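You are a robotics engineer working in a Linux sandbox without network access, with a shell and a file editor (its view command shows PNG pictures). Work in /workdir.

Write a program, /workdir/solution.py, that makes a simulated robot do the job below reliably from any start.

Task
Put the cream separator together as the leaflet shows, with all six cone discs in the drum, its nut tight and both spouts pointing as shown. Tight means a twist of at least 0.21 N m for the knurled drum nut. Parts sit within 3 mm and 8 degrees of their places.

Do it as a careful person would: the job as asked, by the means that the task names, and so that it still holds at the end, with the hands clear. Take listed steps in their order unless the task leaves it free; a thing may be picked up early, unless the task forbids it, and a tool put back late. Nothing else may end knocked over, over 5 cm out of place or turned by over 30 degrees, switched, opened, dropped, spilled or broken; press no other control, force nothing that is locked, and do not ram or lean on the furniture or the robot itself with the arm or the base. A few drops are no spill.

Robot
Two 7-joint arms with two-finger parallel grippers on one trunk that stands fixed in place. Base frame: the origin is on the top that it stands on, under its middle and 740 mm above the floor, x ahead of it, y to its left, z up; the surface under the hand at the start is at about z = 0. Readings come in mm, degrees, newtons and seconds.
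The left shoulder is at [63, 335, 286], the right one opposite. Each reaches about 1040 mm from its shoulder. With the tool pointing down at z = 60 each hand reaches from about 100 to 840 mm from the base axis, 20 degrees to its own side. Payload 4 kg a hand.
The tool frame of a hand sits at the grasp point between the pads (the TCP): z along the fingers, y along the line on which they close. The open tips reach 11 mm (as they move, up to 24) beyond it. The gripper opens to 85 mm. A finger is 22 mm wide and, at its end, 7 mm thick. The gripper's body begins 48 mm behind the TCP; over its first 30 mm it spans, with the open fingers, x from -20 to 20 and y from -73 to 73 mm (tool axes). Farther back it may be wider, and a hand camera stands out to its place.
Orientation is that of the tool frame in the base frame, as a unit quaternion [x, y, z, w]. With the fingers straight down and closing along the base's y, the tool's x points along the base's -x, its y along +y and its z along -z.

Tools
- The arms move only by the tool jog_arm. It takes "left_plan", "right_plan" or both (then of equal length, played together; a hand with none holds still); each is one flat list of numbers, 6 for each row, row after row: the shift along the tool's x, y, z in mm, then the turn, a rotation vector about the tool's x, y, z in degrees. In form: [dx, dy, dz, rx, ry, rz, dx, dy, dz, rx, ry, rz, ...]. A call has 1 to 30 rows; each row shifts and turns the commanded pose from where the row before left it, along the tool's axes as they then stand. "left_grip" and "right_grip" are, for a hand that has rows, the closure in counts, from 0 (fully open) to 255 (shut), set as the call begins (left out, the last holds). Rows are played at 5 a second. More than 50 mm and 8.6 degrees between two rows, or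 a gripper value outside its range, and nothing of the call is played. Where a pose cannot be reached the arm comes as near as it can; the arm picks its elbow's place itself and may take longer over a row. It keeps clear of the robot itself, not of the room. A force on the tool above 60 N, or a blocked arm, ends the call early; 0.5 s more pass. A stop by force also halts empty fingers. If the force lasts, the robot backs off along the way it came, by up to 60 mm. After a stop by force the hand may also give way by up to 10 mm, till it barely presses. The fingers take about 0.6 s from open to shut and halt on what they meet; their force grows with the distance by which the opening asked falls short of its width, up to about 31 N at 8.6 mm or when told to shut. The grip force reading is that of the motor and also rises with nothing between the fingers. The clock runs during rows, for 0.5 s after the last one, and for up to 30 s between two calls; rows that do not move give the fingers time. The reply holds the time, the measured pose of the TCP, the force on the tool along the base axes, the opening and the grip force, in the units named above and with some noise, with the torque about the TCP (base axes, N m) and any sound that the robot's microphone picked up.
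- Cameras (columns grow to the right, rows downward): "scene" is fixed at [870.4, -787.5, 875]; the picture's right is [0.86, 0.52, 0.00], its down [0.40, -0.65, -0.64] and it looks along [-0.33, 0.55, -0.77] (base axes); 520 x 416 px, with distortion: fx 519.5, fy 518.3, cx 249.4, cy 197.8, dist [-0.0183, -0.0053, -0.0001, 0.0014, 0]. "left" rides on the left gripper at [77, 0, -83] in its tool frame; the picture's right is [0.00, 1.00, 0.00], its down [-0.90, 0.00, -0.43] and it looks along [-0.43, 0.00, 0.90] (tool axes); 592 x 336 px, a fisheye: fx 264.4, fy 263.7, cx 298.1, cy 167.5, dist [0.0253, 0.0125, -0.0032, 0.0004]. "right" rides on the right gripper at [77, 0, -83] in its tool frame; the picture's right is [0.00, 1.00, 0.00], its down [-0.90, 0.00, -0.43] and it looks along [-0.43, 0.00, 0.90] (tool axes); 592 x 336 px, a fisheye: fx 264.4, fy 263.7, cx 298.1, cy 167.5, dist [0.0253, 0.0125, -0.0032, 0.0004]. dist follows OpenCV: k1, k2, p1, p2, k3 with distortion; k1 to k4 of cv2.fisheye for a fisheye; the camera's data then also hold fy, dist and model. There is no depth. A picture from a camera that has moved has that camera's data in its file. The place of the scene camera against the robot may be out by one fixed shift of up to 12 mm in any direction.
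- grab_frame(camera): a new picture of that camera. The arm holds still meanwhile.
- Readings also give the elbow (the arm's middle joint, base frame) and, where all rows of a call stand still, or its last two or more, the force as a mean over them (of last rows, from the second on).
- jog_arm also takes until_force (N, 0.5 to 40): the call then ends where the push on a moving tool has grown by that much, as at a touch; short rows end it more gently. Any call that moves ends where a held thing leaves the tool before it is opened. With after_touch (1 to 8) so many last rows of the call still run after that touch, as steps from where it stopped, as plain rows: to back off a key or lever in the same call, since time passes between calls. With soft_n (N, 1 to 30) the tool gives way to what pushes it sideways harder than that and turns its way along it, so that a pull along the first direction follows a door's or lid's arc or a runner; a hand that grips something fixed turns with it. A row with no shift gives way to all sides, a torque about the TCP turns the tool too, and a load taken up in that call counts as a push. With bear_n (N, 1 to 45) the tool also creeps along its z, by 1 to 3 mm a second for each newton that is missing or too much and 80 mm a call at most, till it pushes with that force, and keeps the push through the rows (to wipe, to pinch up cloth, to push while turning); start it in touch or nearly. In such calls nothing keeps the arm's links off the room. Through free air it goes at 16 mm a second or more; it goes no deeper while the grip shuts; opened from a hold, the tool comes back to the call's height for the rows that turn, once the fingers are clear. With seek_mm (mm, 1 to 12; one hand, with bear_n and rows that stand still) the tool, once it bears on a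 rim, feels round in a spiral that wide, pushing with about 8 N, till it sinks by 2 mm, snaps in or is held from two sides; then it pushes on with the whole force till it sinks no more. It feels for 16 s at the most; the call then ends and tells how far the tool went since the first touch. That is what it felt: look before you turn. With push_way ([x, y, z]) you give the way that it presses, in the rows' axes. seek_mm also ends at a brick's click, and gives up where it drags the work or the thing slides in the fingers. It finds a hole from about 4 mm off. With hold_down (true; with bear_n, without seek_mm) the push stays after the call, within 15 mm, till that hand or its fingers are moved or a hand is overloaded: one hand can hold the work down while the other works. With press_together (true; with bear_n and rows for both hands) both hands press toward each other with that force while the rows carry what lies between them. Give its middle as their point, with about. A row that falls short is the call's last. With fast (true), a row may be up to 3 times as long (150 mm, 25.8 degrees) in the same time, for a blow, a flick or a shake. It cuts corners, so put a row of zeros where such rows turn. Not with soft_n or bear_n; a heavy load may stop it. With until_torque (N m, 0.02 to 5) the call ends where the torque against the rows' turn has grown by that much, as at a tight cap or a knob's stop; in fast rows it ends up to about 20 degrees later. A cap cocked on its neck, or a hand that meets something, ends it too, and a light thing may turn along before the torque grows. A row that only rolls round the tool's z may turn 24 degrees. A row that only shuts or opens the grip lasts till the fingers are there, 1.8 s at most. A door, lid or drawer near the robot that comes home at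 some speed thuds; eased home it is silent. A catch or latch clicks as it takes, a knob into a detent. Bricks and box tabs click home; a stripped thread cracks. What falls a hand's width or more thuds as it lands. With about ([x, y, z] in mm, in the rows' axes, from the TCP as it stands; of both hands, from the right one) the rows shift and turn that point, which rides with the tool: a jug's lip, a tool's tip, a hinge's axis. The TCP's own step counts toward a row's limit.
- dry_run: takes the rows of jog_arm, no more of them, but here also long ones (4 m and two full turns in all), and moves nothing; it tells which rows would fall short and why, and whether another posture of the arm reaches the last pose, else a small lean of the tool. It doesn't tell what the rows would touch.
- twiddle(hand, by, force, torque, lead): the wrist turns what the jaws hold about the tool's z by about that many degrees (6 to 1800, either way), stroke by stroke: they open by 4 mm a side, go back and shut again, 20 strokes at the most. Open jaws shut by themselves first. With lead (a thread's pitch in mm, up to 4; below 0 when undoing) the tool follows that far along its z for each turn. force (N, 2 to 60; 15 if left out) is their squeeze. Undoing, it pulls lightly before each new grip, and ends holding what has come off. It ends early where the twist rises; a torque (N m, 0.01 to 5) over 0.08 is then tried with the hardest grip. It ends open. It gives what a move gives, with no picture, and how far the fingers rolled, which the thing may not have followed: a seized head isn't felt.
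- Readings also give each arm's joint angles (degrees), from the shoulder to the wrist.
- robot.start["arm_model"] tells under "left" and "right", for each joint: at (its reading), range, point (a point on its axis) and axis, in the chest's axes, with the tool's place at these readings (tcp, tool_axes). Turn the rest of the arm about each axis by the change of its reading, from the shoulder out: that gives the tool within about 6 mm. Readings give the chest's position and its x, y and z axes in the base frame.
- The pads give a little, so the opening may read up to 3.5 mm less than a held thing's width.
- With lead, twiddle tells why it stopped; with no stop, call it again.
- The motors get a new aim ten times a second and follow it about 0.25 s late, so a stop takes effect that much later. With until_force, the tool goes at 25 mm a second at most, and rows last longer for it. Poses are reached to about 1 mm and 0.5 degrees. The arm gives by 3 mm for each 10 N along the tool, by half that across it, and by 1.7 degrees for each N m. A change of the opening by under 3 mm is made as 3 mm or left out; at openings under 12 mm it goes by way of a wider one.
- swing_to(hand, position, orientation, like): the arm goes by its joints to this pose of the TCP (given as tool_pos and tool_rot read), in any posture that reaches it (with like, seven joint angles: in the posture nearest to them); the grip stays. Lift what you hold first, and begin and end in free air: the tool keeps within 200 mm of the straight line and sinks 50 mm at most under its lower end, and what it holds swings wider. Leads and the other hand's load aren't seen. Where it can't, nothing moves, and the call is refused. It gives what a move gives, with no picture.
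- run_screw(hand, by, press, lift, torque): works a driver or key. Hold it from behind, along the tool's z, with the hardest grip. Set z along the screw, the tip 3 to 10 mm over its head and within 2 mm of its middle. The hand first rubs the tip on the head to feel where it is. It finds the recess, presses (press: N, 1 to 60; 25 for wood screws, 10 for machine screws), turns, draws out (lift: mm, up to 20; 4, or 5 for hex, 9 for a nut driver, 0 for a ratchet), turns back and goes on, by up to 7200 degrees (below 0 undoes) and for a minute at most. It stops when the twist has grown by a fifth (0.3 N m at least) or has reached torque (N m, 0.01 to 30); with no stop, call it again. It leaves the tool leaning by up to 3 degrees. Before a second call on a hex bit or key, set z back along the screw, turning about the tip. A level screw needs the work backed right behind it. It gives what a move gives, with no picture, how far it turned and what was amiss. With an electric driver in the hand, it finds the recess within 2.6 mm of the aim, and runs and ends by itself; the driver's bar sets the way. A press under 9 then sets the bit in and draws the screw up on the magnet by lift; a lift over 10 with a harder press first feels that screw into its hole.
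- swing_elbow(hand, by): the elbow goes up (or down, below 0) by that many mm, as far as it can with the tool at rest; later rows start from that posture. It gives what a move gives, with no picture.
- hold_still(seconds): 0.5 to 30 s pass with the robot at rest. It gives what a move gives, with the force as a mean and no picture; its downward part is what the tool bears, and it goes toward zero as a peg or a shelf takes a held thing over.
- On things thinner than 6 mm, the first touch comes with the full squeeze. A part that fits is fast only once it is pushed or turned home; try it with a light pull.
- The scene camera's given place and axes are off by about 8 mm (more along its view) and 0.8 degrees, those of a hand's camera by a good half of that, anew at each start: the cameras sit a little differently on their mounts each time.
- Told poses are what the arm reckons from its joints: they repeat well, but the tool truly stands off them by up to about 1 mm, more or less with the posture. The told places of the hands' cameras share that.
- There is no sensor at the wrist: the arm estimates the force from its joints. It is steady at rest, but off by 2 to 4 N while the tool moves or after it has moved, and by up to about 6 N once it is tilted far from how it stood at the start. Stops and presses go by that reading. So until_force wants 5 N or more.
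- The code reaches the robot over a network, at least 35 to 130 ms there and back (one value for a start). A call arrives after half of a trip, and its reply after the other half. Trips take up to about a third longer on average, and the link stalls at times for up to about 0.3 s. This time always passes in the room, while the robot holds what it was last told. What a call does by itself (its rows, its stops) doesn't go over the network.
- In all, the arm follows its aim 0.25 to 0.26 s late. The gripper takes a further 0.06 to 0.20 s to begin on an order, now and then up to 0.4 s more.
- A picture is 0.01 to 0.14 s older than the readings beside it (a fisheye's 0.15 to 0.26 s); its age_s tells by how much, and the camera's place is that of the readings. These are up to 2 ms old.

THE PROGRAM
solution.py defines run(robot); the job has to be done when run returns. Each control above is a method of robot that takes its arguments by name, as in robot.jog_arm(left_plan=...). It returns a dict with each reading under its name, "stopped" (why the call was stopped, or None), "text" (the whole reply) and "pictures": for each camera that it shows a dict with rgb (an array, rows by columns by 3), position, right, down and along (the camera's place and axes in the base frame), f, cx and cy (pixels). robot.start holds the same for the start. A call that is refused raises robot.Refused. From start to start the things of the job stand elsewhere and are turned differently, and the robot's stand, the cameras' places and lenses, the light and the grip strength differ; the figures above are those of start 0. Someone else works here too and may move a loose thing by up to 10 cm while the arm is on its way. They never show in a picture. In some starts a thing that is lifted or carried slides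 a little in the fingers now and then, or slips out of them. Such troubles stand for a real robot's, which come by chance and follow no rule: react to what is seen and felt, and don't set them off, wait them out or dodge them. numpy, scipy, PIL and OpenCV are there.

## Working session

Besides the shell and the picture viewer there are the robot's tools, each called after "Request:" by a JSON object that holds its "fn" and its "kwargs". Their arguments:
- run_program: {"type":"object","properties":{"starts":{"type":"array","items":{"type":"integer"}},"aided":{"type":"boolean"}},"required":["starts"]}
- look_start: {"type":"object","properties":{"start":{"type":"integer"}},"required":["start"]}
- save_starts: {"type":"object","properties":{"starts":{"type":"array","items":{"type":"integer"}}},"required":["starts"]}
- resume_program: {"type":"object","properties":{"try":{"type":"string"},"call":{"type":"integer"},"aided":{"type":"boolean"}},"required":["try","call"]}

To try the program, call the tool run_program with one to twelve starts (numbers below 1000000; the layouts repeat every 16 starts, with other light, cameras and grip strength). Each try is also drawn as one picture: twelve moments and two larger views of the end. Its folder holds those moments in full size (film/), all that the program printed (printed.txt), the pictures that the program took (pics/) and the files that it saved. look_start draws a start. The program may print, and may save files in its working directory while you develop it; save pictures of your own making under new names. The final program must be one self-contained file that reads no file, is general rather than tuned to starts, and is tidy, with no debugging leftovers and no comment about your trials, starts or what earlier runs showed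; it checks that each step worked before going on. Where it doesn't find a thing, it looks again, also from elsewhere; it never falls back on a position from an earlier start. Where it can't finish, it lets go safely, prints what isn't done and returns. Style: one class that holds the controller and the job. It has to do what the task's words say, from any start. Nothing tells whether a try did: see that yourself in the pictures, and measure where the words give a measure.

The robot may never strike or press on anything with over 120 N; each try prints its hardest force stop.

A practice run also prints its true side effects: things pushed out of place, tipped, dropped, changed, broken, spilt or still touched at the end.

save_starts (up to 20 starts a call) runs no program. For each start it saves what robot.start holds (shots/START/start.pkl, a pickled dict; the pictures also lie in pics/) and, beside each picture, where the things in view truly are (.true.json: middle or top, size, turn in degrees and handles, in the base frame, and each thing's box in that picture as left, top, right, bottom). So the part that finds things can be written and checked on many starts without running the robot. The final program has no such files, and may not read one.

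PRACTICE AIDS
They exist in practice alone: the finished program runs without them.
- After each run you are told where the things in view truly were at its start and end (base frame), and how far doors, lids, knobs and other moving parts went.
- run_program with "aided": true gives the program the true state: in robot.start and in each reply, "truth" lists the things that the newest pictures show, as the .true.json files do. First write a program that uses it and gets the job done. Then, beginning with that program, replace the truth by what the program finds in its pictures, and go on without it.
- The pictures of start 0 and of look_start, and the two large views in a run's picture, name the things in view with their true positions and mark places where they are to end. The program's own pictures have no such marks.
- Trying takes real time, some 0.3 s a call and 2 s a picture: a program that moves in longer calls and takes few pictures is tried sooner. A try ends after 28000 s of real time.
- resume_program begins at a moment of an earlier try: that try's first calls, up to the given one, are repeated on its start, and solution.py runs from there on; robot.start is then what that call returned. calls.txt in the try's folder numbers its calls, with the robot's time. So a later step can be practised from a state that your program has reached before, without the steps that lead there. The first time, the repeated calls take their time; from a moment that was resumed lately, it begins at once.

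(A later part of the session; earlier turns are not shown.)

```bash
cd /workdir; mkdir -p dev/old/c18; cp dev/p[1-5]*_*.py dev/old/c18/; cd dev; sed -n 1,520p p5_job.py
```

```text
# ---------------------------------------------------------------------------------- the job

def grip_of(width, tips, leans=(0,), wall=0, slant=0, spacing=15, to_seat=True, awkward=0, swivel=3,
            press=0, at=0):
    """A way to grip a part: the width between the fingers, and the height of their tips on it.

    leans: by how much the hand may lean. wall, slant: the radius and slope of a pinched wall.
    spacing: the angle between grasps. to_seat: whether the fingers have room at the seat.
    swivel: by how much a picture may find the part turned between the pads.
    press: by how much the tips may press on the top that the part lies on.
    at: how far along the part's x the gripped piece stands.
    """
    return SimpleNamespace(**locals())


def rescue_grip(width, height, **more):
    """A grip from any side on a fallen part, at this height on it."""
    return grip_of(width, height, **{'leans': range(-170, 181, 10), 'to_seat': False, **more})


def step_of(kind, height, entry, *grips, yaw=None, drop=0, proud=0, leeway=2.5):
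    """One step of the leaflet, in which a part goes on from above.

    height: that of its seat on the stand. entry: how far above that it meets what guides it.
    yaw: its turn against the stand, if that matters. drop: how far above its seat it is let go.
    proud: how far above its seat it stays till it is screwed down.
    leeway: how far from its seat it may seem to be afterwards.
    """
    return SimpleNamespace(
        kind=kind, seat=shift(0, 0, height) @ turn(Z * (yaw or 0)), way=-Z, entry=entry,
        grips=grips, round=yaw is None, drop=drop, proud=proud, leeway=leeway)


LEANS = (0, 8, -8, 16, -16, 24, -24)
LEAFLET = [
    changed(step_of('crank', 0, 32, grip_of(7.9, 21, (28, 22, 34)), yaw=0),
            seat=shift(50, 0, 74.4) @ turn(Y * 90), way=-X),
    step_of('drum bottom', 111.7, 12, grip_of(16, 57, LEANS)),
    step_of('sealing ring', 127.7, 68, grip_of(56, -8, spacing=30), grip_of(56, -4, awkward=8),
            grip_of(56, -0.5, awkward=16, press=2.5), drop=9.5, leeway=1.9),
    *(step_of('cone disc', 132 + 4.55 * k, 63 - 4.55 * k, grip_of(48, -3),
              grip_of(48, -1, awkward=16, press=3), drop=max(5 - 4 * k, 1.5), leeway=4)
      for k in range(6)),
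    step_of('drum hood', 131.7, 63, grip_of(58.2, 10, LEANS[:5])),
    step_of('drum nut', 181, 14, grip_of(28.2, 2, (0, 11, -11, 22, -22, 33, -33), spacing=5),
            proud=8.1),
    step_of('skim milk spout', 99.6, 95, grip_of(79.4, 62.5),
            grip_of(8.9, 54, LEANS, wall=39.2, to_seat=False), yaw=230),
    step_of('cream spout', 161.6, 33, grip_of(8.9, 29, LEANS[:5], wall=39.2),
            grip_of(79.4, 36.5, awkward=8), yaw=310),
    step_of('float chamber', 197.6, 6, grip_of(8.9, 24, LEANS, wall=39.2),
            grip_of(79.4, 36.5, awkward=8)),
    step_of('float', 209.3, 31, grip_of(11.4, 15, LEANS)),
    step_of('milk tank', 233.6, 6, grip_of(5.5, 60, LEANS[:5], wall=69.4, slant=6.3)),
    step_of('tap', 245.3, 18, grip_of(21.6, 77, LEANS, swivel=0.1), leeway=2),
]
BY_THE_SHAFT = grip_of(8.6, 66, at=68)
BY_THE_SKIRT = rescue_grip(5, 3.5, wall=41.6)
BY_THE_LIP = rescue_grip(8.9, 35, wall=39.2)
BY_BOTH_ENDS = rescue_grip(41.6, 20.8, wall=31, slant=90)
RESCUE_GRIPS = {
    'crank': [rescue_grip(21.4, 54, at=54)],
    'drum bottom': [rescue_grip(58, 12), rescue_grip(16, 44)],
    'cone disc': [rescue_grip(48, 0.9)],
    'drum hood': [rescue_grip(58.2, 14)],
    'drum nut': [rescue_grip(28.2, 8, leans=range(-50, 51, 5), to_seat=True),
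                 rescue_grip(28.2, 6, leans=range(-90, 91, 10))],
    'skim milk spout': [rescue_grip(67.6, 33.8, wall=31, slant=90), rescue_grip(8.9, 61, wall=39.2),
                        rescue_grip(5, 7, wall=41.6)],
    'cream spout': [BY_BOTH_ENDS, BY_THE_LIP, BY_THE_SKIRT],
    'float chamber': [BY_BOTH_ENDS, BY_THE_LIP, BY_THE_SKIRT],
    'float': [rescue_grip(44, 6.5), rescue_grip(11.4, 21)],
    'milk tank': [rescue_grip(5.5, 75, wall=71.1, slant=6.3), BY_THE_SKIRT],
    'tap': [rescue_grip(21.6, 84, leans=range(-55, 56, 5), to_seat=True),
            *(rescue_grip(9.4, height) for height in (52, 36, 26, 16)), rescue_grip(21.6, 84)],
}
LOOSE_PARTS = ('skim milk spout', 'cream spout', 'milk tank', 'float chamber', 'crank', 'float',
               'drum hood', 'drum bottom', 'drum nut')
STACKED = ('skim milk spout', 'cream spout', 'float chamber', 'milk tank')
TOURS = [[*(('left', 610, y, 0) for y in (80, 250, 420)),
          *(('right', 610, y, 0) for y in (-600, -430, -260, -90))],
         [('right', 500, -200, -90), ('right', 500, -330, 90), ('right', 500, -520, 90),
          ('left', 500, 150, 90), ('left', 500, 330, -90)]]
DOUBTFUL, SURE, CLEAR = 0.3, 0.46, 0.6  # scores of a fit to a picture
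TOLL = 0.007  # what a fit loses for each mm that it lies from where it is expected
NO_WAY = -100  # the merit of a grip with which a part cannot be put on
DRUM_RADIUS = 29
NUT_PITCH, NUT_STROKE, NUT_TORQUE = 1.5, 260, 0.3
DRAG = 60  # how far a part is drawn out of a corner
OVER_THE_STAND = 120  # how far above its seat the crank clears the whole stand
TAP_ROCKS = 4  # seconds for which the tap may rock in its socket
STEEPEST = 50  # the hand's greatest lean over the table
MEETING = np.array([420, 0, 450])  # where one hand passes a part to the other
SECOND_AIMS = np.array([(0, 0), (0, 0), (1.3, 0), (-1.3, 0), (0, 1.1), (0, -1.1),
                        (1.8, 1.5), (-1.8, -1.5), (1.8, -1.5), (-1.8, 1.5)])


def crank_grasp(lean):
    """The tool's pose in the crank's frame for a pinch of its arm, close to the hub."""
    lying = shift(0, 0, 20.9) @ turn(Z * 180) @ turn(X * 90)
    corner = shift(-23.5, 0, -5) @ pointing_down(0) @ turn(-Y * lean)
    return lying @ corner @ shift(-11, 0, -tip_reach(7.9))


def sides_of(grip):
    return (-1, 1) if grip.wall else (0,)


def pinch_of(grip, side, height):
    """The pose, in a part's frame, of fingertips that point down on it at this height."""
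    return shift(0, side * grip.wall, height) @ turn(-X * side * grip.slant) @ pointing_down(0)


def grasps(step):
    """The ways to hold a part that stands: each a grip, the tool's pose and the direction from
    which the hand comes, both in the part's frame, and how awkward it is."""
    for grip in step.grips:
        behind = shift(0, 0, -tip_reach(grip.width))
        for lean in grip.leans:
            if step.kind == 'crank':
                yield grip, crank_grasp(lean), Y, abs(lean - grip.leans[0])
                continue
            aside = np.sign(lean) * min(abs(lean) / 3, 4)
            tips = grip.tips + (11 - abs(aside)) * np.sin(np.radians(abs(lean)))
            for side, spin in itertools.product(sides_of(grip), range(-165, 195, grip.spacing)):
                pipe_hidden, pipe_in_the_way = abs(spin) > 105, side and abs(spin + 90 * side) < 40
                if step.round or not (pipe_hidden or pipe_in_the_way):
                    pinch = turn(Z * spin) @ pinch_of(grip, side, tips) @ turn(Y * lean)
                    yield grip, pinch @ shift(aside, 0, 0) @ behind, Z, abs(lean) + grip.awkward


def rescue_grasps(kind, pose):
    """The ways to take a fallen part from above, just to get it off the table."""
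    skin = skin_of(SHAPES[kind])[::3]
    for rank, grip in enumerate(RESCUE_GRIPS.get(kind, ())):
        spins = [shift(grip.at, 0, 0) @ turn(Z * spin) for spin in range(0, 360, 15)]
        for side, lean in itertools.product(sides_of(grip), grip.leans):
            pinch = pinch_of(grip, side, grip.tips) @ turn(Y * lean)
            for spin, aside, depth in itertools.product(spins, (-5, 0, 5), (3, 7)):
                grasp = spin @ pinch @ shift(aside, 0, depth - tip_reach(grip.width))
                _, closing, along = (pose @ grasp)[2, :3]
                if along < -0.64 and abs(closing) < 0.3:
                    points = apply(inverse(grasp), skin)
                    if not any(fouls(opened(grip, play), points) for play in (3, 9, 18)):
                        askew = lean_of(pose @ grasp) / 3 + 10 * abs(closing) + abs(aside)
                        yield grip, grasp, -grasp[:3, 2], 30 + 6 * rank + askew - depth


def stood_back(hand, tool):
    """A tool pose, drawn back from a meeting of the hands and toward the hand's own side."""
    return shift(0, SIDE[hand] * 80, 0) @ tool @ shift(0, 0, -80)


def meeting_poses(kind, tools):
    """Poses of a part at which both hands, at these tool poses on it, come from their own sides."""
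    across = tools['right'][:3, 2] - tools['left'][:3, 2]
    centred = turn(swing(unit(across), Y)) @ shift(-(tools['right'] + tools['left'])[:3, 3] / 2)
    weight_at = middle_of(kind, np.eye(4))
    for roll, pitch in itertools.product((0, 20, -20), range(0, 360, 15)):
        pose = shift(MEETING) @ turn(X * roll) @ turn(Y * pitch) @ centred
        hands = [(hand, pose @ tool) for hand, tool in tools.items()]
        if all(tool[2, 2] < 0.1 for _, tool in hands):
            ease = min(min(slack(hand, tool), slack(hand, stood_back(hand, tool)),
                           (115 - twist(hand, tool)) / 2, 20) for hand, tool in hands)
            lever = sum(abs(np.cross(apply(pose, weight_at) - tool[:3, 3], Z) @ tool[:3, 1])
                        for _, tool in hands)
            if ease > 0:
                yield pose, ease - lever / 8 - abs(roll) / 10


def ways_to_leave(load):
    """Attitudes in which a held part can be left on the table, and whether it is meant to lie so.

    Where the hand can't lean far enough for that, the part is left to topple.
    """
    if load.kind == 'tap':
        lying = [turn(X * 85) @ turn(Z * spin) for spin in range(0, 360, 10)]
        yield resting('tap', min(lying, key=lambda pose: lean_of(pose @ inverse(load.held)))), False
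    meant = turn(X * 90 * (load.kind == 'crank'))
    lean = swing(-Z, (meant @ inverse(load.held))[:3, 2])
    for limit in (45, 0):
        excess = max(norm(lean) - limit, 0)
        yield resting(load.kind, turn(-unit(lean) * excess) @ meant), not excess


def misfit(step, pose):
    """How far a part, in the stand's frame, is from its seat in mm; 1.6 degrees count as one."""
    skin, off = skin_of(SHAPES[step.kind]), inverse(step.seat) @ pose
    middle = (skin.min(0) + skin.max(0)) / 2
    angle = tilt_of(off) if step.round else norm(rotation_vector(off))
    return max(norm(apply(off, middle) - middle), angle / 1.6)


class Assembler:
    """Drives both arms and puts the separator together."""

    def __init__(self, robot):
        self.robot, self.state = robot, robot.start
        self.mount = dict.fromkeys(HANDS, MOUNT)
        self.offset = dict.fromkeys(HANDS, np.zeros(3))
        self.hand = 'left'
        self.stand = None
        self.axis = np.zeros(3)
        self.things = []
        self.fitted = []
        self.load = None
        self.released = None
        self.lost = None
        self.tried = []

    # ------------------------------------------------------------------ what is known

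    def tool(self, hand=None):
        hand = hand or self.hand
        pose = shift(self.state[f'{hand}_tool_pos'] + self.offset[hand])
        pose[:3, :3] = Rotation.from_quat(self.state[f'{hand}_tool_rot']).as_matrix()
        return pose

    def opening(self):
        return self.state[f'{self.hand}_opening']

    def sag(self):
        """How far the elbow is below its highest place."""
        return elbow_for(self.hand, self.tool())[0][2] - self.state[f'{self.hand}_elbow'][2]

    def holds(self, grip):
        return max(grip.width - 5, 1.2) < self.opening() < grip.width + (4.5 if grip.wall else 2.5)

    def carries(self):
        return self.holds(self.load.grip) and not self.load.gone

    def known(self, kind):
        return next((thing for thing in self.things if thing.kind == kind), None)

    def remember(self, kind, pose):
        self.things.append(SimpleNamespace(kind=kind, pose=pose, fallen=False))

    def forget(self, thing):
        self.things = [other for other in self.things if other is not thing]

    def lose(self, pose, release=None):
        """Notes about where the current part was lost, and how it would be held on its seat."""
        self.lost, self.released = SimpleNamespace(place=pose[:3, 3], release=release), None

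    def machine(self):
        """The stand and the parts that are on it, as bodies."""
        if self.stand is None:
            return []
        return [(SHAPES['stand'], self.stand),
                *((SHAPES[part.kind], self.stand @ part.seat) for part in self.fitted)]

    def bodies(self, but=None, without=()):
        return self.machine() + [(SHAPES[thing.kind], thing.pose) for thing in self.things
                                 if thing is not but and thing.kind not in without]

    def drift(self):
        """How far the machine seems to be from where the bare stand was last seen.

        Seen from above it is mostly the top of a stack, and each joint in that has play.
        """
        return (self.stand[:3, 3] - self.axis) * (1, 1, 0)

    def current_step(self):
        return LEAFLET[min(len(self.fitted), len(LEAFLET) - 1)]

    def obstacles(self, margin):
        """The height map to keep above; a part that was let go or lost may be on its seat."""
        step, bodies = self.current_step(), self.bodies()
        if self.released or self.lost:
            bodies.append((SHAPES[step.kind], raised(self.stand @ step.seat, step.proud + 6)))
        return height_map(bodies, margin)

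    def tops(self):
        """The flat bodies that a part can stand on."""
        boards = [(SHAPES[thing.kind], thing.pose) for thing in self.things if thing.kind in BOARDS]
        return boards + [(shape[:1], pose) for shape, pose in self.machine()[:1]]

    def ground(self):
        return cv2.morphologyEx(height_map(self.tops(), 0), cv2.MORPH_CLOSE, np.ones((3, 3)))

    def heap(self):
        """The height map of all that a fallen part can lie on."""
        return height_map(self.bodies(without=['leaflet']), 0)

    # ------------------------------------------------------------------ moving

    def play(self, rows, opening=None, **options):
        """Plays the rows; tells whether they ran to their end."""
        if opening is not None:
            counts = round((WIDEST - opening) / MM_PER_COUNT)
            options[f'{self.hand}_grip'] = int(np.clip(counts, 0, 255))
        for first in range(0, len(rows), 30):
            options[f'{self.hand}_plan'] = np.ravel(rows[first:first + 30]).tolist()
            self.state = self.robot.jog_arm(**options)
            if self.load and 'left the tool' in (self.state['stopped'] or ''):
                self.load.gone = True
            if self.state['stopped'] or any(words in self.state['text'] for words in FELL_SHORT):
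                return False
        return True

    def move(self, *goals, step=45, rest=0, **options):
        poses = [self.tool()]
        for goal in goals:
            poses += straight_way(self.hand, poses[-1], goal, step)
        return self.play(rows_along(poses) + [np.zeros(6)] * rest, **options)

    def settle(self, goal):
        for _ in range(2):
            change = inverse(self.tool()) @ goal
            if norm(change[:3, 3]) < 0.7 and norm(rotation_vector(change)) < 0.6:
                break
            self.move(goal, step=20, rest=1)

    def push(self, goal, way, force):
        """Goes toward the goal till something resists; tells how far it stays short."""
        self.move(goal, step=5, until_force=force)
        return (goal - self.tool())[:3, 3] @ way

    def bear_down(self, force, rows, **options):
        down = -Z @ self.tool()[:3, :3]
        return self.play(rows, bear_n=force, push_way=down.tolist(), **options)

    def set_fingers(self, opening):
        self.play([np.zeros(6)], opening)

    def travel(self, goal, opening=None):
        """Takes the tool and its load to the goal, over everything on the way."""
        points = hand_points(self.opening())
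        if opening is not None:
            points = np.vstack([points, hand_points(opening)])
        if self.load:
            skin = skin_of(SHAPES[self.load.kind])[::5]
            points = np.vstack([points, apply(self.load.held, skin)])
        hand, heights = self.hand, self.obstacles(16)
        way = way_over(hand, self.tool(), goal, heights, points)
        if not is_passable(hand, way):
            round_about = way_over(hand, self.tool(), PARKED[hand], heights, points)
            round_about += way_over(hand, PARKED[hand], goal, heights, points)
            way = round_about if is_passable(hand, round_about) else way
        if not self.move(*way, step=49, rest=1, opening=opening):
            if self.load and self.load.gone:
                raise RuntimeError(f'the {self.load.kind} left the fingers')
            raise RuntimeError(f'the {hand} arm was stopped on its way')
        if self.sag() > 35:
            self.state = self.robot.swing_elbow(hand=hand, by=self.sag())

    def is_parked(self):
        return SIDE[self.hand] * self.tool()[1, 3] > 400 and self.tool()[2, 3] > 280

    def is_tangled(self):
        """Whether the arm has left the posture that all plans assume: elbow up, wrist bent down."""
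        joints = np.array(self.state[f'{self.hand}_joint angles'])
        return self.sag() > 35 or joints[5] < 0 or np.abs(joints).max() > 172

    def park(self):
        try:
            if not self.is_parked():
                self.travel(PARKED[self.hand])
        except RuntimeError:
            if 'out of reach' not in self.state['text']:
                raise
            self.unfold()

    def unfold(self):
        """Swings the arm to its parking place and posture, unless that would tip a load over."""
        hand, pose = self.hand, PARKED[self.hand]
        try:
            self.state = self.robot.swing_to(
                hand=hand, like=PARKED_JOINTS[hand],
                position=(pose[:3, 3] - self.offset[hand]).tolist(),
                orientation=Rotation.from_matrix(pose[:3, :3]).as_quat().tolist())
        except self.robot.Refused:
            if not self.load:
                raise

    def use(self, hand):
        """Makes this the working hand, in a good posture and with the other one out of its way."""
        if hand != self.hand:
            self.park()
            self.hand = hand
        if self.is_tangled():
            self.park()
            self.unfold()

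    def handiest(self, tools):
        """The hand that comes to its tool pose most easily; in doubt, the working one."""
        return max(HANDS, key=lambda hand: min(slack(hand, tools[hand]), 5) + (hand == self.hand))

    @contextlib.contextmanager
    def other_hand(self):
        """Lets the idle hand work for a while; the load stays where it is."""
        hand, load = self.hand, self.load
        self.hand, self.load = OTHER[hand], None
        try:
            yield
        finally:
            self.hand, self.load = hand, load

    # ------------------------------------------------------------------ seeing

    def look(self):
        picture = self.robot.grab_frame(camera=self.hand)['pictures'][self.hand]
        tool = told_pose(picture) @ inverse(MOUNT)
        tool[:3, 3] = self.tool()[:3, 3]
        return placed(make_view(picture, self.hand, self.opening()), tool, self.mount[self.hand])

    def view_from(self, hand, tool):
        """A view from about this pose: higher or nearer if the things or the reach ask for it."""
        self.use(hand)
        heights, points = self.obstacles(20), hand_points(85)
        for _ in range(30):
            tool = raised(tool, max(25 - headroom(heights, tool, points), 0))
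            if slack(hand, tool) > 0:
                self.travel(tool, WIDEST)
                break
            tool = within_reach(hand, tool, 12)
        return self.look()

    def tour(self, stations):
        return [self.view_from(hand, shift(x, y, 300) @ pointing_down(yaw))
                for hand, x, y, yaw in stations]

    def sightings(self, views, kind):
        """Where the views may show a thing, with the scores, the likeliest first."""
        free = np.ones(MAP_SIZE, bool)
        if kind not in FIXTURES:
            taken = height_map(self.bodies(without=['leaflet']), 6)
            free = cv2.morphologyEx(taken, cv2.MORPH_CLOSE, np.ones((9, 9))) <= 12
            free &= height_map([(SHAPES['leaflet'], self.known('leaflet').pose)], 14) == 0
        free[:60] = False
        ground, others, fits = self.ground(), self.bodies(without=BOARDS), []
        for guess in candidates(layers_of(views, others), SHAPES[kind], attitudes(kind), free):
            guesses = [guess] if kind in FIXTURES else other_attitudes(views, kind, guess, others)
            fits.append(best_fit(views, kind, guesses, ground, others))
            if fits[-1][1] > CLEAR:
                break
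        return ranked(fits)

    def views_round(self, place, height, turns, aside=0):
        """Views of a place from this height, at several turns of the wrist."""
        over = shift(*place[:2], height)
        hand = max(HANDS, key=lambda hand: min(slack(hand, over @ pointing_down(0)), 10)
                   + SIDE[hand] * (place[1] - self.stand[1, 3]) / 100)
        tools = [over @ pointing_down(outward(hand, place) + turned) for turned in turns]
        return [self.view_from(hand, tool @ shift(aside, 0, 0)) for tool in tools]

    def close_views(self, place):
        """Three views of a place from close by, from different sides on which little covers it."""
        heights, points, options = self.obstacles(20), hand_points(85), []
        around, bodies = place + grid((15, 15), (15, 15), (0, 1)), self.bodies(without=BOARDS)
        leans = [0 * Z, *(lean * heading(way) for lean in (16, 32) for way in range(0, 360, 30))]
        for hand, lean, turned in itertools.product(HANDS, leans, range(-120, 121, 30)):
            level = shift(place) @ turn(lean) @ pointing_down(outward(hand, place) + turned)
            for back in range(130, 300, 20):
                tool = level @ shift(0, 0, -back)
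                if headroom(heights, tool, points) > 25:
                    if slack(hand, tool) > 0 and twist(hand, tool) < 150 - norm(lean):
                        eye = (tool @ MOUNT)[:3, 3]
                        merit = -60 * hidden(around, eye, bodies).mean() - norm(lean) / 3 - back / 4
                        options.append((merit, hand, tool, eye - place))
                    break
        views = []

        def worth(option):
            merit, hand, _, side = option
            apart = [angle_between(side, view.pose[:3, 3] - place) for view in views]
            return merit + min([32, *apart]) + 6 * (hand == self.hand)

        for _ in range(3):
            for _, hand, tool, _ in sorted(options, key=worth, reverse=True):
                if can_get_to(hand, tool, heights):
                    views.append(self.view_from(hand, tool))
                    break
        return views or self.views_round(place, 250, (-90, 0, 90))

    def spot(self, views, kind):
        """The pose of a thing if the views show it; doubtful sightings get a closer look."""
        for pose, score in self.sightings(views, kind):
            if DOUBTFUL < score < 0.55 and kind not in FIXTURES:
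                closer = self.views_round(pose[:3, 3], 150, (-45, 45))
                others = self.bodies(without=BOARDS)
                guesses = [pose, *other_attitudes(closer, kind, pose, others)]
                pose, score = best_fit(closer, kind, guesses, self.ground(), others)
            if score > SURE:
                return pose
        return None

    def search(self, views, kind):
        """Looks for a thing that stands: in the views, then in new ones from all over."""
        for views in itertools.chain([views], map(self.tour, TOURS)):
            pose = self.spot(views, kind)
            if pose is not None:
                return pose
        raise LookupError(f'the {kind} is nowhere to be seen')

    def leads(self, views, kind, done):
        """Places, other than those that are done, where the views may show a fallen part."""
        others, supports = self.bodies(without=BOARDS), [self.ground(), self.heap()]
        covers, free = [(SHAPES['stand'][1:], self.stand), *others[1:]], np.ones(MAP_SIZE, bool)
        free[:50] = free[-20:] = False
        layer, doubtful = layers_of(views, covers, self.tops()), []

        def is_new(pose):
            return all(norm((middle_of(kind, pose) - old)[:2]) > 12 for old in done)

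        guesses = candidates(layer, main_body(kind), fallen_attitudes(kind), free)
        for guess in filter(is_new, guesses):
            nearest = nearest_views(views, guess, 3)
            pose, score = fit_anyhow(nearest, kind, middle_of(kind, guess), 18, supports, others)
            if score > CLEAR and is_new(pose):
                yield middle_of(kind, pose)
            elif score > DOUBTFUL:
                doubtful.append((pose, score))
        yield from (middle_of(kind, pose) for pose, _ in ranked(doubtful)[:3] if is_new(pose))

    def examine(self, kind, place, extent, support):
        """Fits a part, in whatever attitude, to three close views of a place."""
        views, others = self.close_views(place), self.bodies(without=BOARDS)
```

```bash
cd /workdir/dev; sed -n 520,1000p p5_job.py
```

```text
        views, others = self.close_views(place), self.bodies(without=BOARDS)
        pose, score = fit_anyhow(views, kind, place, extent, [support, self.heap()], others)
        level = rests(SHAPES[kind], pose, self.ground())[:2][-1]
        if gap(SHAPES[kind], pose, level) < 3:
            pose = refine(views, SHAPES[kind], level, FLAT, others, (3, 2))[0]
        score *= blackness(views, kind, pose, others)
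        return pose, score - 0.6 * max(showing_through(views, SHAPES[kind], pose, others) - 0.2, 0)

    def likely_spots(self, step, place):
        """Where a lost part may be: on the machine, round the place of its loss, then all over."""
        seat, ground, done = raised(self.stand @ step.seat, step.proud), self.ground(), []
        level = apply(seat, skin_of(SHAPES[step.kind]))[:, 2].min()
        on_machine = middle_of(step.kind, seat), 36, np.full(MAP_SIZE, level)
        over_machine = norm((place - seat[:3, 3])[:2]) < 60
        if over_machine:
            yield on_machine
        for stations in (None, *TOURS):
            views = (self.tour(stations) if stations
                     else self.views_round(place, 250, (-120, 0, 120), 50))
            for lead in self.leads(views, step.kind, done):
                done.append(lead)
                yield lead, 10, ground
            if not (stations or over_machine):
                yield np.r_[place[:2], 25], 36, ground
                yield on_machine

    def hunt(self, step, place):
        """Looks for a part that may lie anyhow, till it shows clearly or there is nowhere left."""
        pose, score = None, 0
        for spot in self.likely_spots(step, place):
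            pose, score = best_of((pose, score), self.examine(step.kind, *spot))
            if score > CLEAR:
                break
        if score < SURE:
            raise LookupError(f'the {step.kind} is nowhere to be seen')
        return pose

    def retrieve(self, step):
        """Finds a lost part. One that fell onto its seat counts as let go there."""
        pose = self.hunt(step, self.lost.place)
        if self.lost.release and misfit(step, inverse(self.stand) @ pose) < step.proud + 10:
            self.released = self.lost.release
        else:
            self.things.insert(0, SimpleNamespace(kind=step.kind, pose=pose, fallen=True))
        self.lost = None

    def calibrate_hand(self, known):
        """Views the stand at three turns of the wrist, which tells how the camera is mounted.

        It also tells how far the tool is off its readings, along the axes on which the stand's
        place is known already.
        """
        foot = self.stand[:3, 3] * (1, 1, 0)
        middle, views = outward(self.hand, foot), []
        over = shift(foot - 25 * heading(middle) + 195 * Z)
        for turned in (-120, 0, 120):
            self.travel(over @ pointing_down(middle + turned))
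            views.append(self.look())
        guess = nudged(views, SHAPES['stand'], self.stand, (), grid((10, 1), (10, 1), (6, 2)))
        mount, stand = calibrate(views, guess, self.mount[self.hand])
        score = min(refine([view], SHAPES['stand'], stand, [0.01] * 6, (), [2])[1]
                    for view in views)
        if score < DOUBTFUL:
            self.park()
            raise RuntimeError('the stand is not where it was')
        offset = np.clip(foot - stand[:3, 3], -6, 6) * known
        self.mount[self.hand], self.offset[self.hand] = mount, offset
        self.stand = shift(offset) @ stand
        return score

    def survey(self):
        """Finds the stand, calibrates both hands on it, then finds all the rest."""
        self.stand, self.things, self.offset = None, [], dict.fromkeys(HANDS, np.zeros(3))
        for self.hand in HANDS:
            self.unfold()
        views = self.tour(TOURS[0])

        def corrected():
            return [placed(view, shift(self.offset[view.hand]) @ view.tool, self.mount[view.hand])
                    for view in views]

        for hand in HANDS:
            self.mount[hand] = mount_from_pads([view for view in views if view.hand == hand])
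        self.stand = self.search(corrected(), 'stand')
        for hand, known in zip(HANDS, (Z, X + Y + Z)):
            self.use(hand)
            self.calibrate_hand(known)
        views = corrected()
        for kind in FIXTURES[1:] + LOOSE_PARTS:
            pose = self.search(views, kind)
            for name, offset in ON_RACK if kind == 'full rack' else [(kind, np.eye(4))]:
                self.remember(name, pose @ offset)

    def locate(self, thing):
        """Measures a part from close by; tells how far it is from where it was thought to be."""
        views, shape, others = [self.look()], SHAPES[thing.kind], self.bodies(thing, BOARDS)
        turns = np.outer(range(-12, 13, 3) if thing.kind == 'crank' else [0], Z)
        offsets = grid(*[(5 if thing.fallen else 12, 1)] * 2, (0, 1))
        guess = nudged(views, shape, thing.pose, others, offsets, turns)
        if thing.fallen:
            pose, score = rated(views, shape, guess, FLAT, others)
        else:
            pose, score = best_fit(views, thing.kind, [guess], self.ground(), others)
            if 'spout' in thing.kind and score > SURE:
                pose, score = aimed(views, thing.kind, pose, others)
        if score < (DOUBTFUL if thing.fallen else SURE):
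            self.mislay(thing)
            raise RuntimeError(f'the {thing.kind} is no longer where it was')
        before, thing.pose = thing.pose, pose
        return gap(shape, before, pose)

    def mislay(self, thing):
        self.forget(thing)
        self.lose(thing.pose)

    def sight_machine(self, view, others):
        """Measures the stand, which is loose, and tells how well it shows: 0 if it does not."""
        whole = merged((shape, inverse(self.stand) @ pose) for shape, pose in self.machine())
        on_table, yaws = raised(self.stand, -self.stand[2, 3]), np.outer(range(-9, 10, 3), Z)

        def fitted(guess, across, up, yaw, reaches=(3, 2, 2)):
            spread = (across, across, up, 0.02, 0.02, yaw)
            return refine([view], whole, guess, spread, others, reaches)

        pose, score = fitted(on_table, 1, 0.3, 0.5, (3, 2))
        if lean_of(view.tool) > STEEPEST:
            # Seen from the side, it also shows by how much the arm mistakes its own height.
            guess = nudged([view], whole, on_table, others, grid((4, 1), (4, 1), (5, 1)), toll=TOLL)
            moved, shown = fitted(guess, 1.5, 2, 0.5)
            if shown > score + 0.05:
                pose, score = moved, shown
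        for extents, good in (([16], 0.42), ([110, 16], 0.33)):
            if score < good:
                guess = on_table
                for extent in extents:
                    offsets = grid(*[(extent, 1 + extent // 100)] * 2, (0, 1))
                    guess = nudged([view], whole, guess, others, offsets, yaws)
                moved, shown = fitted(guess, 2, 0.3, 4)
                if shown > max(score, 0.4):
                    pose, score = moved, shown
        if score < DOUBTFUL:
            return 0
        self.stand = pose
        if norm(self.drift()) > 5:
            self.axis = pose[:3, 3]
        elif not any(part.kind in STACKED for part in self.fitted):
            self.axis = self.axis + 0.4 * self.drift()
        return score

    def find_machine(self):
        """Measures the stand with the hand that is empty."""
        self.park()
        with self.other_hand():
            for turned in (0, -70, 70):
                if self.sight_machine(self.view_of_stand(turned), []) > 0.4:
                    return self.park()
            self.park()
        raise RuntimeError('the stand is not where it was')

    def view_of_stand(self, turned):
        yaw = outward(self.hand, self.stand[:3, 3]) + turned
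        return self.view_from(self.hand, shift(self.stand[:3, 3]) @ pointing_down(yaw))

    def sight_load(self, view, swivel):
        """Measures how the part sits between the fingers, and tells how well it shows."""
        kind, others = self.load.kind, self.bodies(without=BOARDS)
        pads = view.tool @ shift(0, 0, tip_reach(self.load.grip.width) - 5)
        shape, before = SHAPES[kind], view.tool @ self.load.held
        axes, pinch, rock = pads[:3, :3].T, pads[:3, 3], 1
        if kind == 'crank' and self.load.grip.to_seat:
            # Its flat arm can slide and swivel between the pads, but it stays square to them.
            before, rock = turn(swing(before[:3, 2], -axes[1]), pinch) @ before, 0.05
        spread = (2, 1, 1, rock, swivel, min(swivel, rock))
        pose, score = refine([view], shape, before, spread, others, (4, 2, 2), pads)
        tilted = grid((2, 1), (1, 1), (2, 1)), grid((9 * rock, 3), (2 * swivel, 3), (6 * rock, 3))
        slid = grid((14, 1), (0, 1), (14, 1)), grid((0, 1), (8 * swivel, 4), (0, 1))
        bar = score + (0.06 if score > SURE else 0.03)
        for offsets, turns in [] if score > CLEAR else [tilted] if score > SURE else [tilted, slid]:
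            guess = nudged([view], shape, before, others, offsets @ axes, turns @ axes, pinch, TOLL)
            fit = refine([view], shape, guess, spread, others, (3, 2, 2), pads)
            worth = fit[1] - TOLL * norm(apply(fit[0] @ inverse(before), pinch) - pinch)
            if worth > bar:
                (pose, score), bar = fit, worth
        if score < 0.28:
            self.load.unseen += 1
            self.load.gone |= kind == 'sealing ring'
            raise RuntimeError(f'the {kind} does not show between the fingers')
        if 'spout' in kind:
            turned, shown = aimed([view], kind, pose, others)
            pose = turned if shown > SURE else pose
        self.load.held = inverse(view.tool) @ pose
        return score

    def sight_both(self, step):
        """Measures the load, and the stand behind it."""
        view, stood = self.look(), self.stand
        self.sight_load(view, self.load.grip.swivel)
        shown = self.sight_machine(view, [(SHAPES[step.kind], view.tool @ self.load.held)])
        if not (shown or self.load.blind):
            self.find_machine()
            self.load.blind = True
            raise RuntimeError(f'the stand did not show past the {step.kind}')
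        if norm((self.stand - stood)[:3, 3]) > 20:
            raise RuntimeError('the stand has been moved')

    def sight_offered(self, thing, views):
        """Measures a part that is held out, in views of both hands."""
        shape, (offering, taking) = SHAPES[thing.kind], views
        others = [*self.machine(), *offering.hand_bodies, *taking.hand_bodies]
        guess = nudged(views, shape, thing.pose, others, grid(*[(4.5, 1.5)] * 3))
        pose, score = refine(views, shape, guess, (3, 3, 3, 4, 4, 4), others, (4, 3, 2))
        if score < DOUBTFUL:
            raise RuntimeError(f'the {thing.kind} does not show to the other hand')
        thing.pose = pose
        return score

    def sight_seated(self, step, height=0):
        """Measures a part that was let go at its seat; in doubt, looks from elsewhere too."""
        shape, spread, views = SHAPES[step.kind], (1, 1, 2, 2, 2, 4), []
        for turned in (None, -50, 50):
            at_hand = turned is None and norm((self.tool() - self.stand)[:2, 3]) < 150
            views.append(self.look() if at_hand else self.view_of_stand(turned or 0))
            self.sight_machine(views[-1], [(shape, raised(self.stand @ step.seat, height))])
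            seat, others = raised(self.stand @ step.seat, height), self.machine()
            if step.kind == 'sealing ring':
                seat = darkest(views, seat, others)
            pose, score = refine(views, shape, seat, spread, others, (4, 3, 2), seat)
            if score < 0.48:
                offsets = grid((3, 1), (3, 1), (7, 1)) + (6 - height / 2) * Z
                tilts = grid((8, 2), (8, 2), (0, 1))
                guess = nudged(views, shape, seat, others, offsets, tilts, toll=TOLL)
                askew, shown = refine(views, shape, guess, spread, others, (3, 2, 2), guess)
                if shown - TOLL * norm((askew - seat)[:3, 3]) > score:
                    pose, score = askew, shown
            if 'spout' in step.kind and score > 0.4:
                pose, score = aimed(views, step.kind, pose, others)
            score *= blackness(views, step.kind, pose, others)
            off = misfit(step, inverse(self.stand) @ raised(pose, -height))
            if score > 0.4 and (off < step.leeway + height / 2 or len(views) > 1):
                return pose
        self.lose(self.stand, self.released)
        raise RuntimeError(f'the {step.kind} does not show in its place')

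    # ------------------------------------------------------------------ picking up

    def way_in(self, step):
        return self.stand[:3, :3] @ step.way

    def seat_for(self, step, held, yaw, before=0):
        """The tool's pose that puts a part held like this on its seat, or so far before it."""
        tool = self.stand @ step.seat @ inverse(held)
        if step.round:
            tool = turn(Z * (yaw - bearing(tool[:3, 0])), self.stand[:3, 3]) @ tool
        return shift(-self.way_in(step) * before) @ tool

    def yaw_at_stand(self, hand, step, grip, held, heights):
        """The wrist's yaw that suits a part held like this best at the stand, and its merit."""
        middle, points, options = outward(hand, self.stand[:3, 3]), hand_points(grip.width), []
        if not grip.to_seat:
            return NO_WAY, middle
        top = max(apply(pose, skin_of(shape))[:, 2].max() for shape, pose in self.machine()[-2:])
        over = max(step.entry, (top - step.seat[2, 3]) * -step.way[2]) + 22
        for turned in range(-135, 136, 15) if step.round else [0]:
            poses = [self.seat_for(step, held, middle + turned, before) for before in (0, over)]
            spare = min(min(slack(hand, pose), headroom(heights, pose, points), 10)
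                        for pose in poses)
            options.append((spare - abs(turned) / 60 if spare >= 0 else NO_WAY, middle + turned))
        return max(options)

    def judge(self, step, thing=None):
        """A function that tells how well a grasp of a part suits a hand at the stand."""
        heights, merits = height_map(self.bodies(thing)[len(self.machine()):], 6), {}

        def merit_at_stand(hand, grip, grasp):
            held = inverse(grasp)
            key = (hand, grip.to_seat, *(held[:, 2:] if step.round else held).round(2).ravel())
            if key not in merits:
                merits[key] = self.yaw_at_stand(hand, step, grip, held, heights)[0]
            return merits[key]

        return merit_at_stand

    def plans(self, step, thing):
        """Each hand, grasp and opening of the fingers with which a part can be picked up."""
        posts = [(SHAPES[other.kind], other.pose) for other in self.things if other.kind in POSTS
                 and norm((other.pose - thing.pose)[:2, 3]) > 8]
        around = self.bodies(thing, POSTS) + posts
        maps = [height_map(around, margin) for margin in (2, 6, 12)]
        skin = apply(thing.pose, skin_of(SHAPES[thing.kind]))
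        merit_at_stand = self.judge(step, thing)
        options = [*grasps(step), *(rescue_grasps(step.kind, thing.pose) if thing.fallen else ())]
        for hand, play, (grip, grasp, way, awkward) in itertools.product(HANDS, (18, 9), options):
            tool, up, wide = thing.pose @ grasp, thing.pose[:3, :3] @ way, opened(grip, play)
            if (up[2] < 0.2 or lean_of(tool) > STEEPEST or slack(hand, tool) < 0
                    or lean_of(tool) > 35 and twist(hand, tool) > 110):
                continue
            points = np.vstack([hand_points(wide), hand_points(grip.width)])
            depth = (skin @ up).max() - (apply(tool, points) @ up).min()
            above = shift(up * max(depth + 22, 32)) @ tool
            ease = min(min(slack(hand, pose), arm_room(maps[0], hand, pose) / 2)
                       for pose in (tool, above))
            room = sum(headroom(heights, tool, points) + grip.press > 0.5
                       and headroom(heights, above, points) > 0.5 for heights in maps)
            if ease < 0 or not room:
                continue
            yaw, at_stand = bearing(tool[:3, 0]), merit_at_stand(hand, grip, grasp)
            repeats = sum(old.hand == hand and abs(wrap(old.yaw - yaw)) < 25 for old in self.tried)
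            merit = (at_stand + min(ease, 10) + 8 * room + play / 2 - 0.7 * awkward - 3 * repeats
                     - abs(wrap(yaw - outward(hand, tool[:3, 3]))) / 40 + 0.5 * (hand == self.hand))
            yield SimpleNamespace(merit=merit, hand=hand, grip=grip, grasp=grasp, wide=wide,
                                  yaw=yaw, direct=at_stand > NO_WAY, back=inverse(tool) @ above)

    def plan(self, step, thing):
        """The best of the plans; for a fallen part, one that lets the other hand take over."""
        plans = sorted(self.plans(step, thing), key=lambda plan: -plan.merit)
        heights, sorts = height_map(self.bodies(), 16), {}
        for plan in plans:
            sort = (plan.hand, plan.grip.width, plan.grip.tips, *(4 * plan.grasp[2, :3]).round())
            above = thing.pose @ plan.grasp @ plan.back
            if sort not in sorts and can_get_to(plan.hand, above, heights):
                sorts[sort] = plan
                if (plan.direct or plan.grip in step.grips
                        or self.meeting(step, plan.hand, plan.grip, inverse(plan.grasp))):
                    return plan
        return next(iter(sorts.values() or ([] if thing.fallen else plans)), None)

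    def meeting(self, step, giver, held_by, held):
        """A plan for the other hand to take a part that is held so, with the part's pose for it."""
        hand, skin, plans = OTHER[giver], skin_of(SHAPES[step.kind])[::3], []
        merit_at_stand, heights = self.judge(step), height_map(self.bodies(), 30)
        for play, (grip, grasp, _, awkward) in itertools.product((18, 9), grasps(step)):
            wide = opened(grip, play)
            if wide > grip.width + 8 and angle_between((held @ grasp)[:3, 2], Z) > 70:
                merit = merit_at_stand(hand, grip, grasp) + play - 0.7 * awkward
                plans.append(SimpleNamespace(merit=merit, hand=hand, grip=grip, grasp=grasp,
                                             wide=wide, back=shift(0, 0, -60)))
        found = []
        for plan in sorted(plans, key=lambda plan: -plan.merit):
            if len(found) > 8 or found and plan.merit < found[0].merit - 30:
                break
            if not (fouls(plan.wide, apply(inverse(plan.grasp), skin))
                    or hands_clash(held @ plan.grasp, held_by.width, (plan.wide, plan.grip.width))):
                tools = {giver: inverse(held), hand: plan.grasp}
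                poses = [(pose, ease) for pose, ease in meeting_poses(step.kind, tools)
                         if all(headroom(heights, pose @ tool, hand_points(85)) > 30
                                for tool in tools.values())]
                if poses:
                    plan.pose, ease = best_of(*poses)
                    plan.merit += ease
                    found.append(plan)
        return max(found, key=lambda plan: plan.merit, default=None)

    def ways_to_drag(self, thing):
        """Fingertips' poses on a part and ways from there, with how crowded it is at the end."""
        shape, points = SHAPES[thing.kind], hand_points(0)
        middle = middle_of(thing.kind, thing.pose)
        skin, top = apply(thing.pose, skin_of(shape)[::3]), height_map([(shape, thing.pose)], 4)
        bare, near, far = (height_map(self.bodies(thing), margin) for margin in (0, 4, 40))
        lowest = min(headroom(bare, np.eye(4), skin), 0) - 3
        for hand, direction, lean in itertools.product(HANDS, range(0, 360, 20), (0, 15, 30)):
            way = heading(direction)
            attitude = turn(np.cross(Z, way) * lean) @ pointing_down(outward(hand, middle))
            tool = shift(middle) @ attitude
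            tool = raised(tool, -headroom(top, tool, points))
            if all(slack(hand, step @ tool) > 0 and headroom(near, step @ tool, points) > -2
                   and headroom(bare, step, skin) > lowest
                   for step in (shift(way * length) for length in range(0, DRAG + 1, 10))):
                outlying = norm((middle + DRAG * way - (500, -100, 0)) * (1, 0.3, 0)) / 8
                yield far[cells_of(skin + DRAG * way)].mean() + outlying + lean / 5, hand, tool, way

    def drag(self, thing):
        """Draws a part that no hand can take toward the open table."""
        levels = apply(thing.pose, skin_of(SHAPES[thing.kind]))[:, 2]
        heights = height_map(self.bodies(), 16)
        for _, hand, tool, way in sorted(self.ways_to_drag(thing), key=lambda option: option[0]):
            if levels.min() < 40 and can_get_to(hand, raised(tool, 12), heights):
                self.use(hand)
                self.travel(raised(tool, 12), 0)
                self.push(raised(tool, -np.ptp(levels)), -Z, 6)
                stroke = [shift(way * length) @ self.tool() for length in range(0, DRAG + 1, 5)]
                self.bear_down(4, rows_along(stroke))
                self.move(raised(self.tool(), levels.max() + 50 - self.tool()[2, 3]), step=25)
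                return

    def approach(self, step):
        """Brings a hand before the part and measures it; gives the part and the plan for it."""
        thing = self.known(step.kind)
        for _ in range(3):
            plan = self.plan(step, thing)
            if plan is None:
                if thing.fallen:
                    self.drag(thing)
                self.mislay(thing)
                break
            self.tried.append(plan)
            self.use(plan.hand)
            self.travel(thing.pose @ plan.grasp @ plan.back, plan.wide)
            if self.locate(thing) < 5:
                return thing, plan
        raise RuntimeError(f'no hand can take the {step.kind} as it lies')

    def close_on(self, thing, plan):
        """Moves the open fingers round a part and shuts them; gives the load that this makes."""
        tool = thing.pose @ plan.grasp
        above = tool @ plan.back
        self.move(above, step=20)
        if self.push(tool, unit((tool - above)[:3, 3]), 10) > 4:
            self.move(above, step=20)
            raise RuntimeError(f'the fingers met something on their way to the {thing.kind}')
        self.settle(tool)
        if thing.kind == 'sealing ring':
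            self.pinch_lightly(55.6)
        else:
            self.set_fingers(0)
        if not self.holds(plan.grip):
            self.set_fingers(plan.wide)
            self.move(above, step=20)
            raise RuntimeError(f'the fingers did not close on the {thing.kind}')
        return SimpleNamespace(
            kind=thing.kind, grip=plan.grip, back=plan.back, held=inverse(self.tool()) @ thing.pose,
            source=thing, places=[], gone=False, blind=False, unseen=0, offers=0, leniency=0)

    def pick(self, step):
        thing, plan = self.approach(step)
        self.load, by_rescue = self.close_on(thing, plan), plan.grip not in step.grips
        self.forget(thing)
        if step.kind == 'sealing ring':
            self.lift_ring(step)
        way = unit(self.tool()[:3, :3] @ plan.back[:3, 3]) if thing.fallen and not by_rescue else Z
        if not self.move(shift(32 * way) @ self.tool(), step=16) or not self.carries():
            raise RuntimeError(f'the {step.kind} did not come up')
        if by_rescue:
            self.sight_load(self.look(), 4)

    def pinch_lightly(self, opening):
        """Closes on soft rubber again and again, till the motor only just feels it."""
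        for _ in range(14):
            forces = []
            for _ in range(3):
                self.set_fingers(opening)
                forces.append(self.state[f'{self.hand}_finger_force'])
            if 0.25 < np.mean(forces) < 0.8:
                return
            opening += 0.33 * np.sign(np.mean(forces) - 0.5)
            self.set_fingers(opening + 5)

    def lift_ring(self, step):
        """Lifts the ring a little; if it has slid down the pads, it is put back for a new grip."""
        low, shape = self.tool(), SHAPES[step.kind]
        self.move(raised(low, 16))
        view, others = self.look(), self.bodies(without=BOARDS)
        wanted = view.tool @ self.load.held
        guess = nudged([view], shape, raised(wanted, -8), others, grid((3, 1), (3, 1), (9, 1)))
        pose, score = refine([view], shape, guess, (2, 2, 2, 2, 2, 0.1), others, (3, 2, 2))
        sunk = (wanted - pose)[2, 3]
        if score > 0.35 and sunk < 3.5 and tilt_of(inverse(wanted) @ pose) < 8:
            return
        self.move(raised(low, np.clip(sunk + 4, 0, 16)), step=8, rest=1)
        self.things.insert(0, self.load.source)
        self.let_go()
        self.move(raised(low, 35))
        raise RuntimeError('the sealing ring slid in the fingers')

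    # ------------------------------------------------------------------ changing the grip

    def regrip(self, step):
        """Gives up a grip that is of no use at the stand: to the other hand or to the table."""
        load, plan = self.load, None
        if load.grip not in step.grips and load.offers < 3:
            load.offers += 1
            plan = self.meeting(step, self.hand, load.grip, load.held)
        if plan:
            self.hand_over(plan)
        else:
            self.set_down(step)

    def hand_over(self, plan):
        """Holds the load out; lets go only once the other hand has it."""
        self.travel(plan.pose @ inverse(self.load.held))
        self.sight_load(self.look(), 4)
        load, offering = self.load, self.tool()
```

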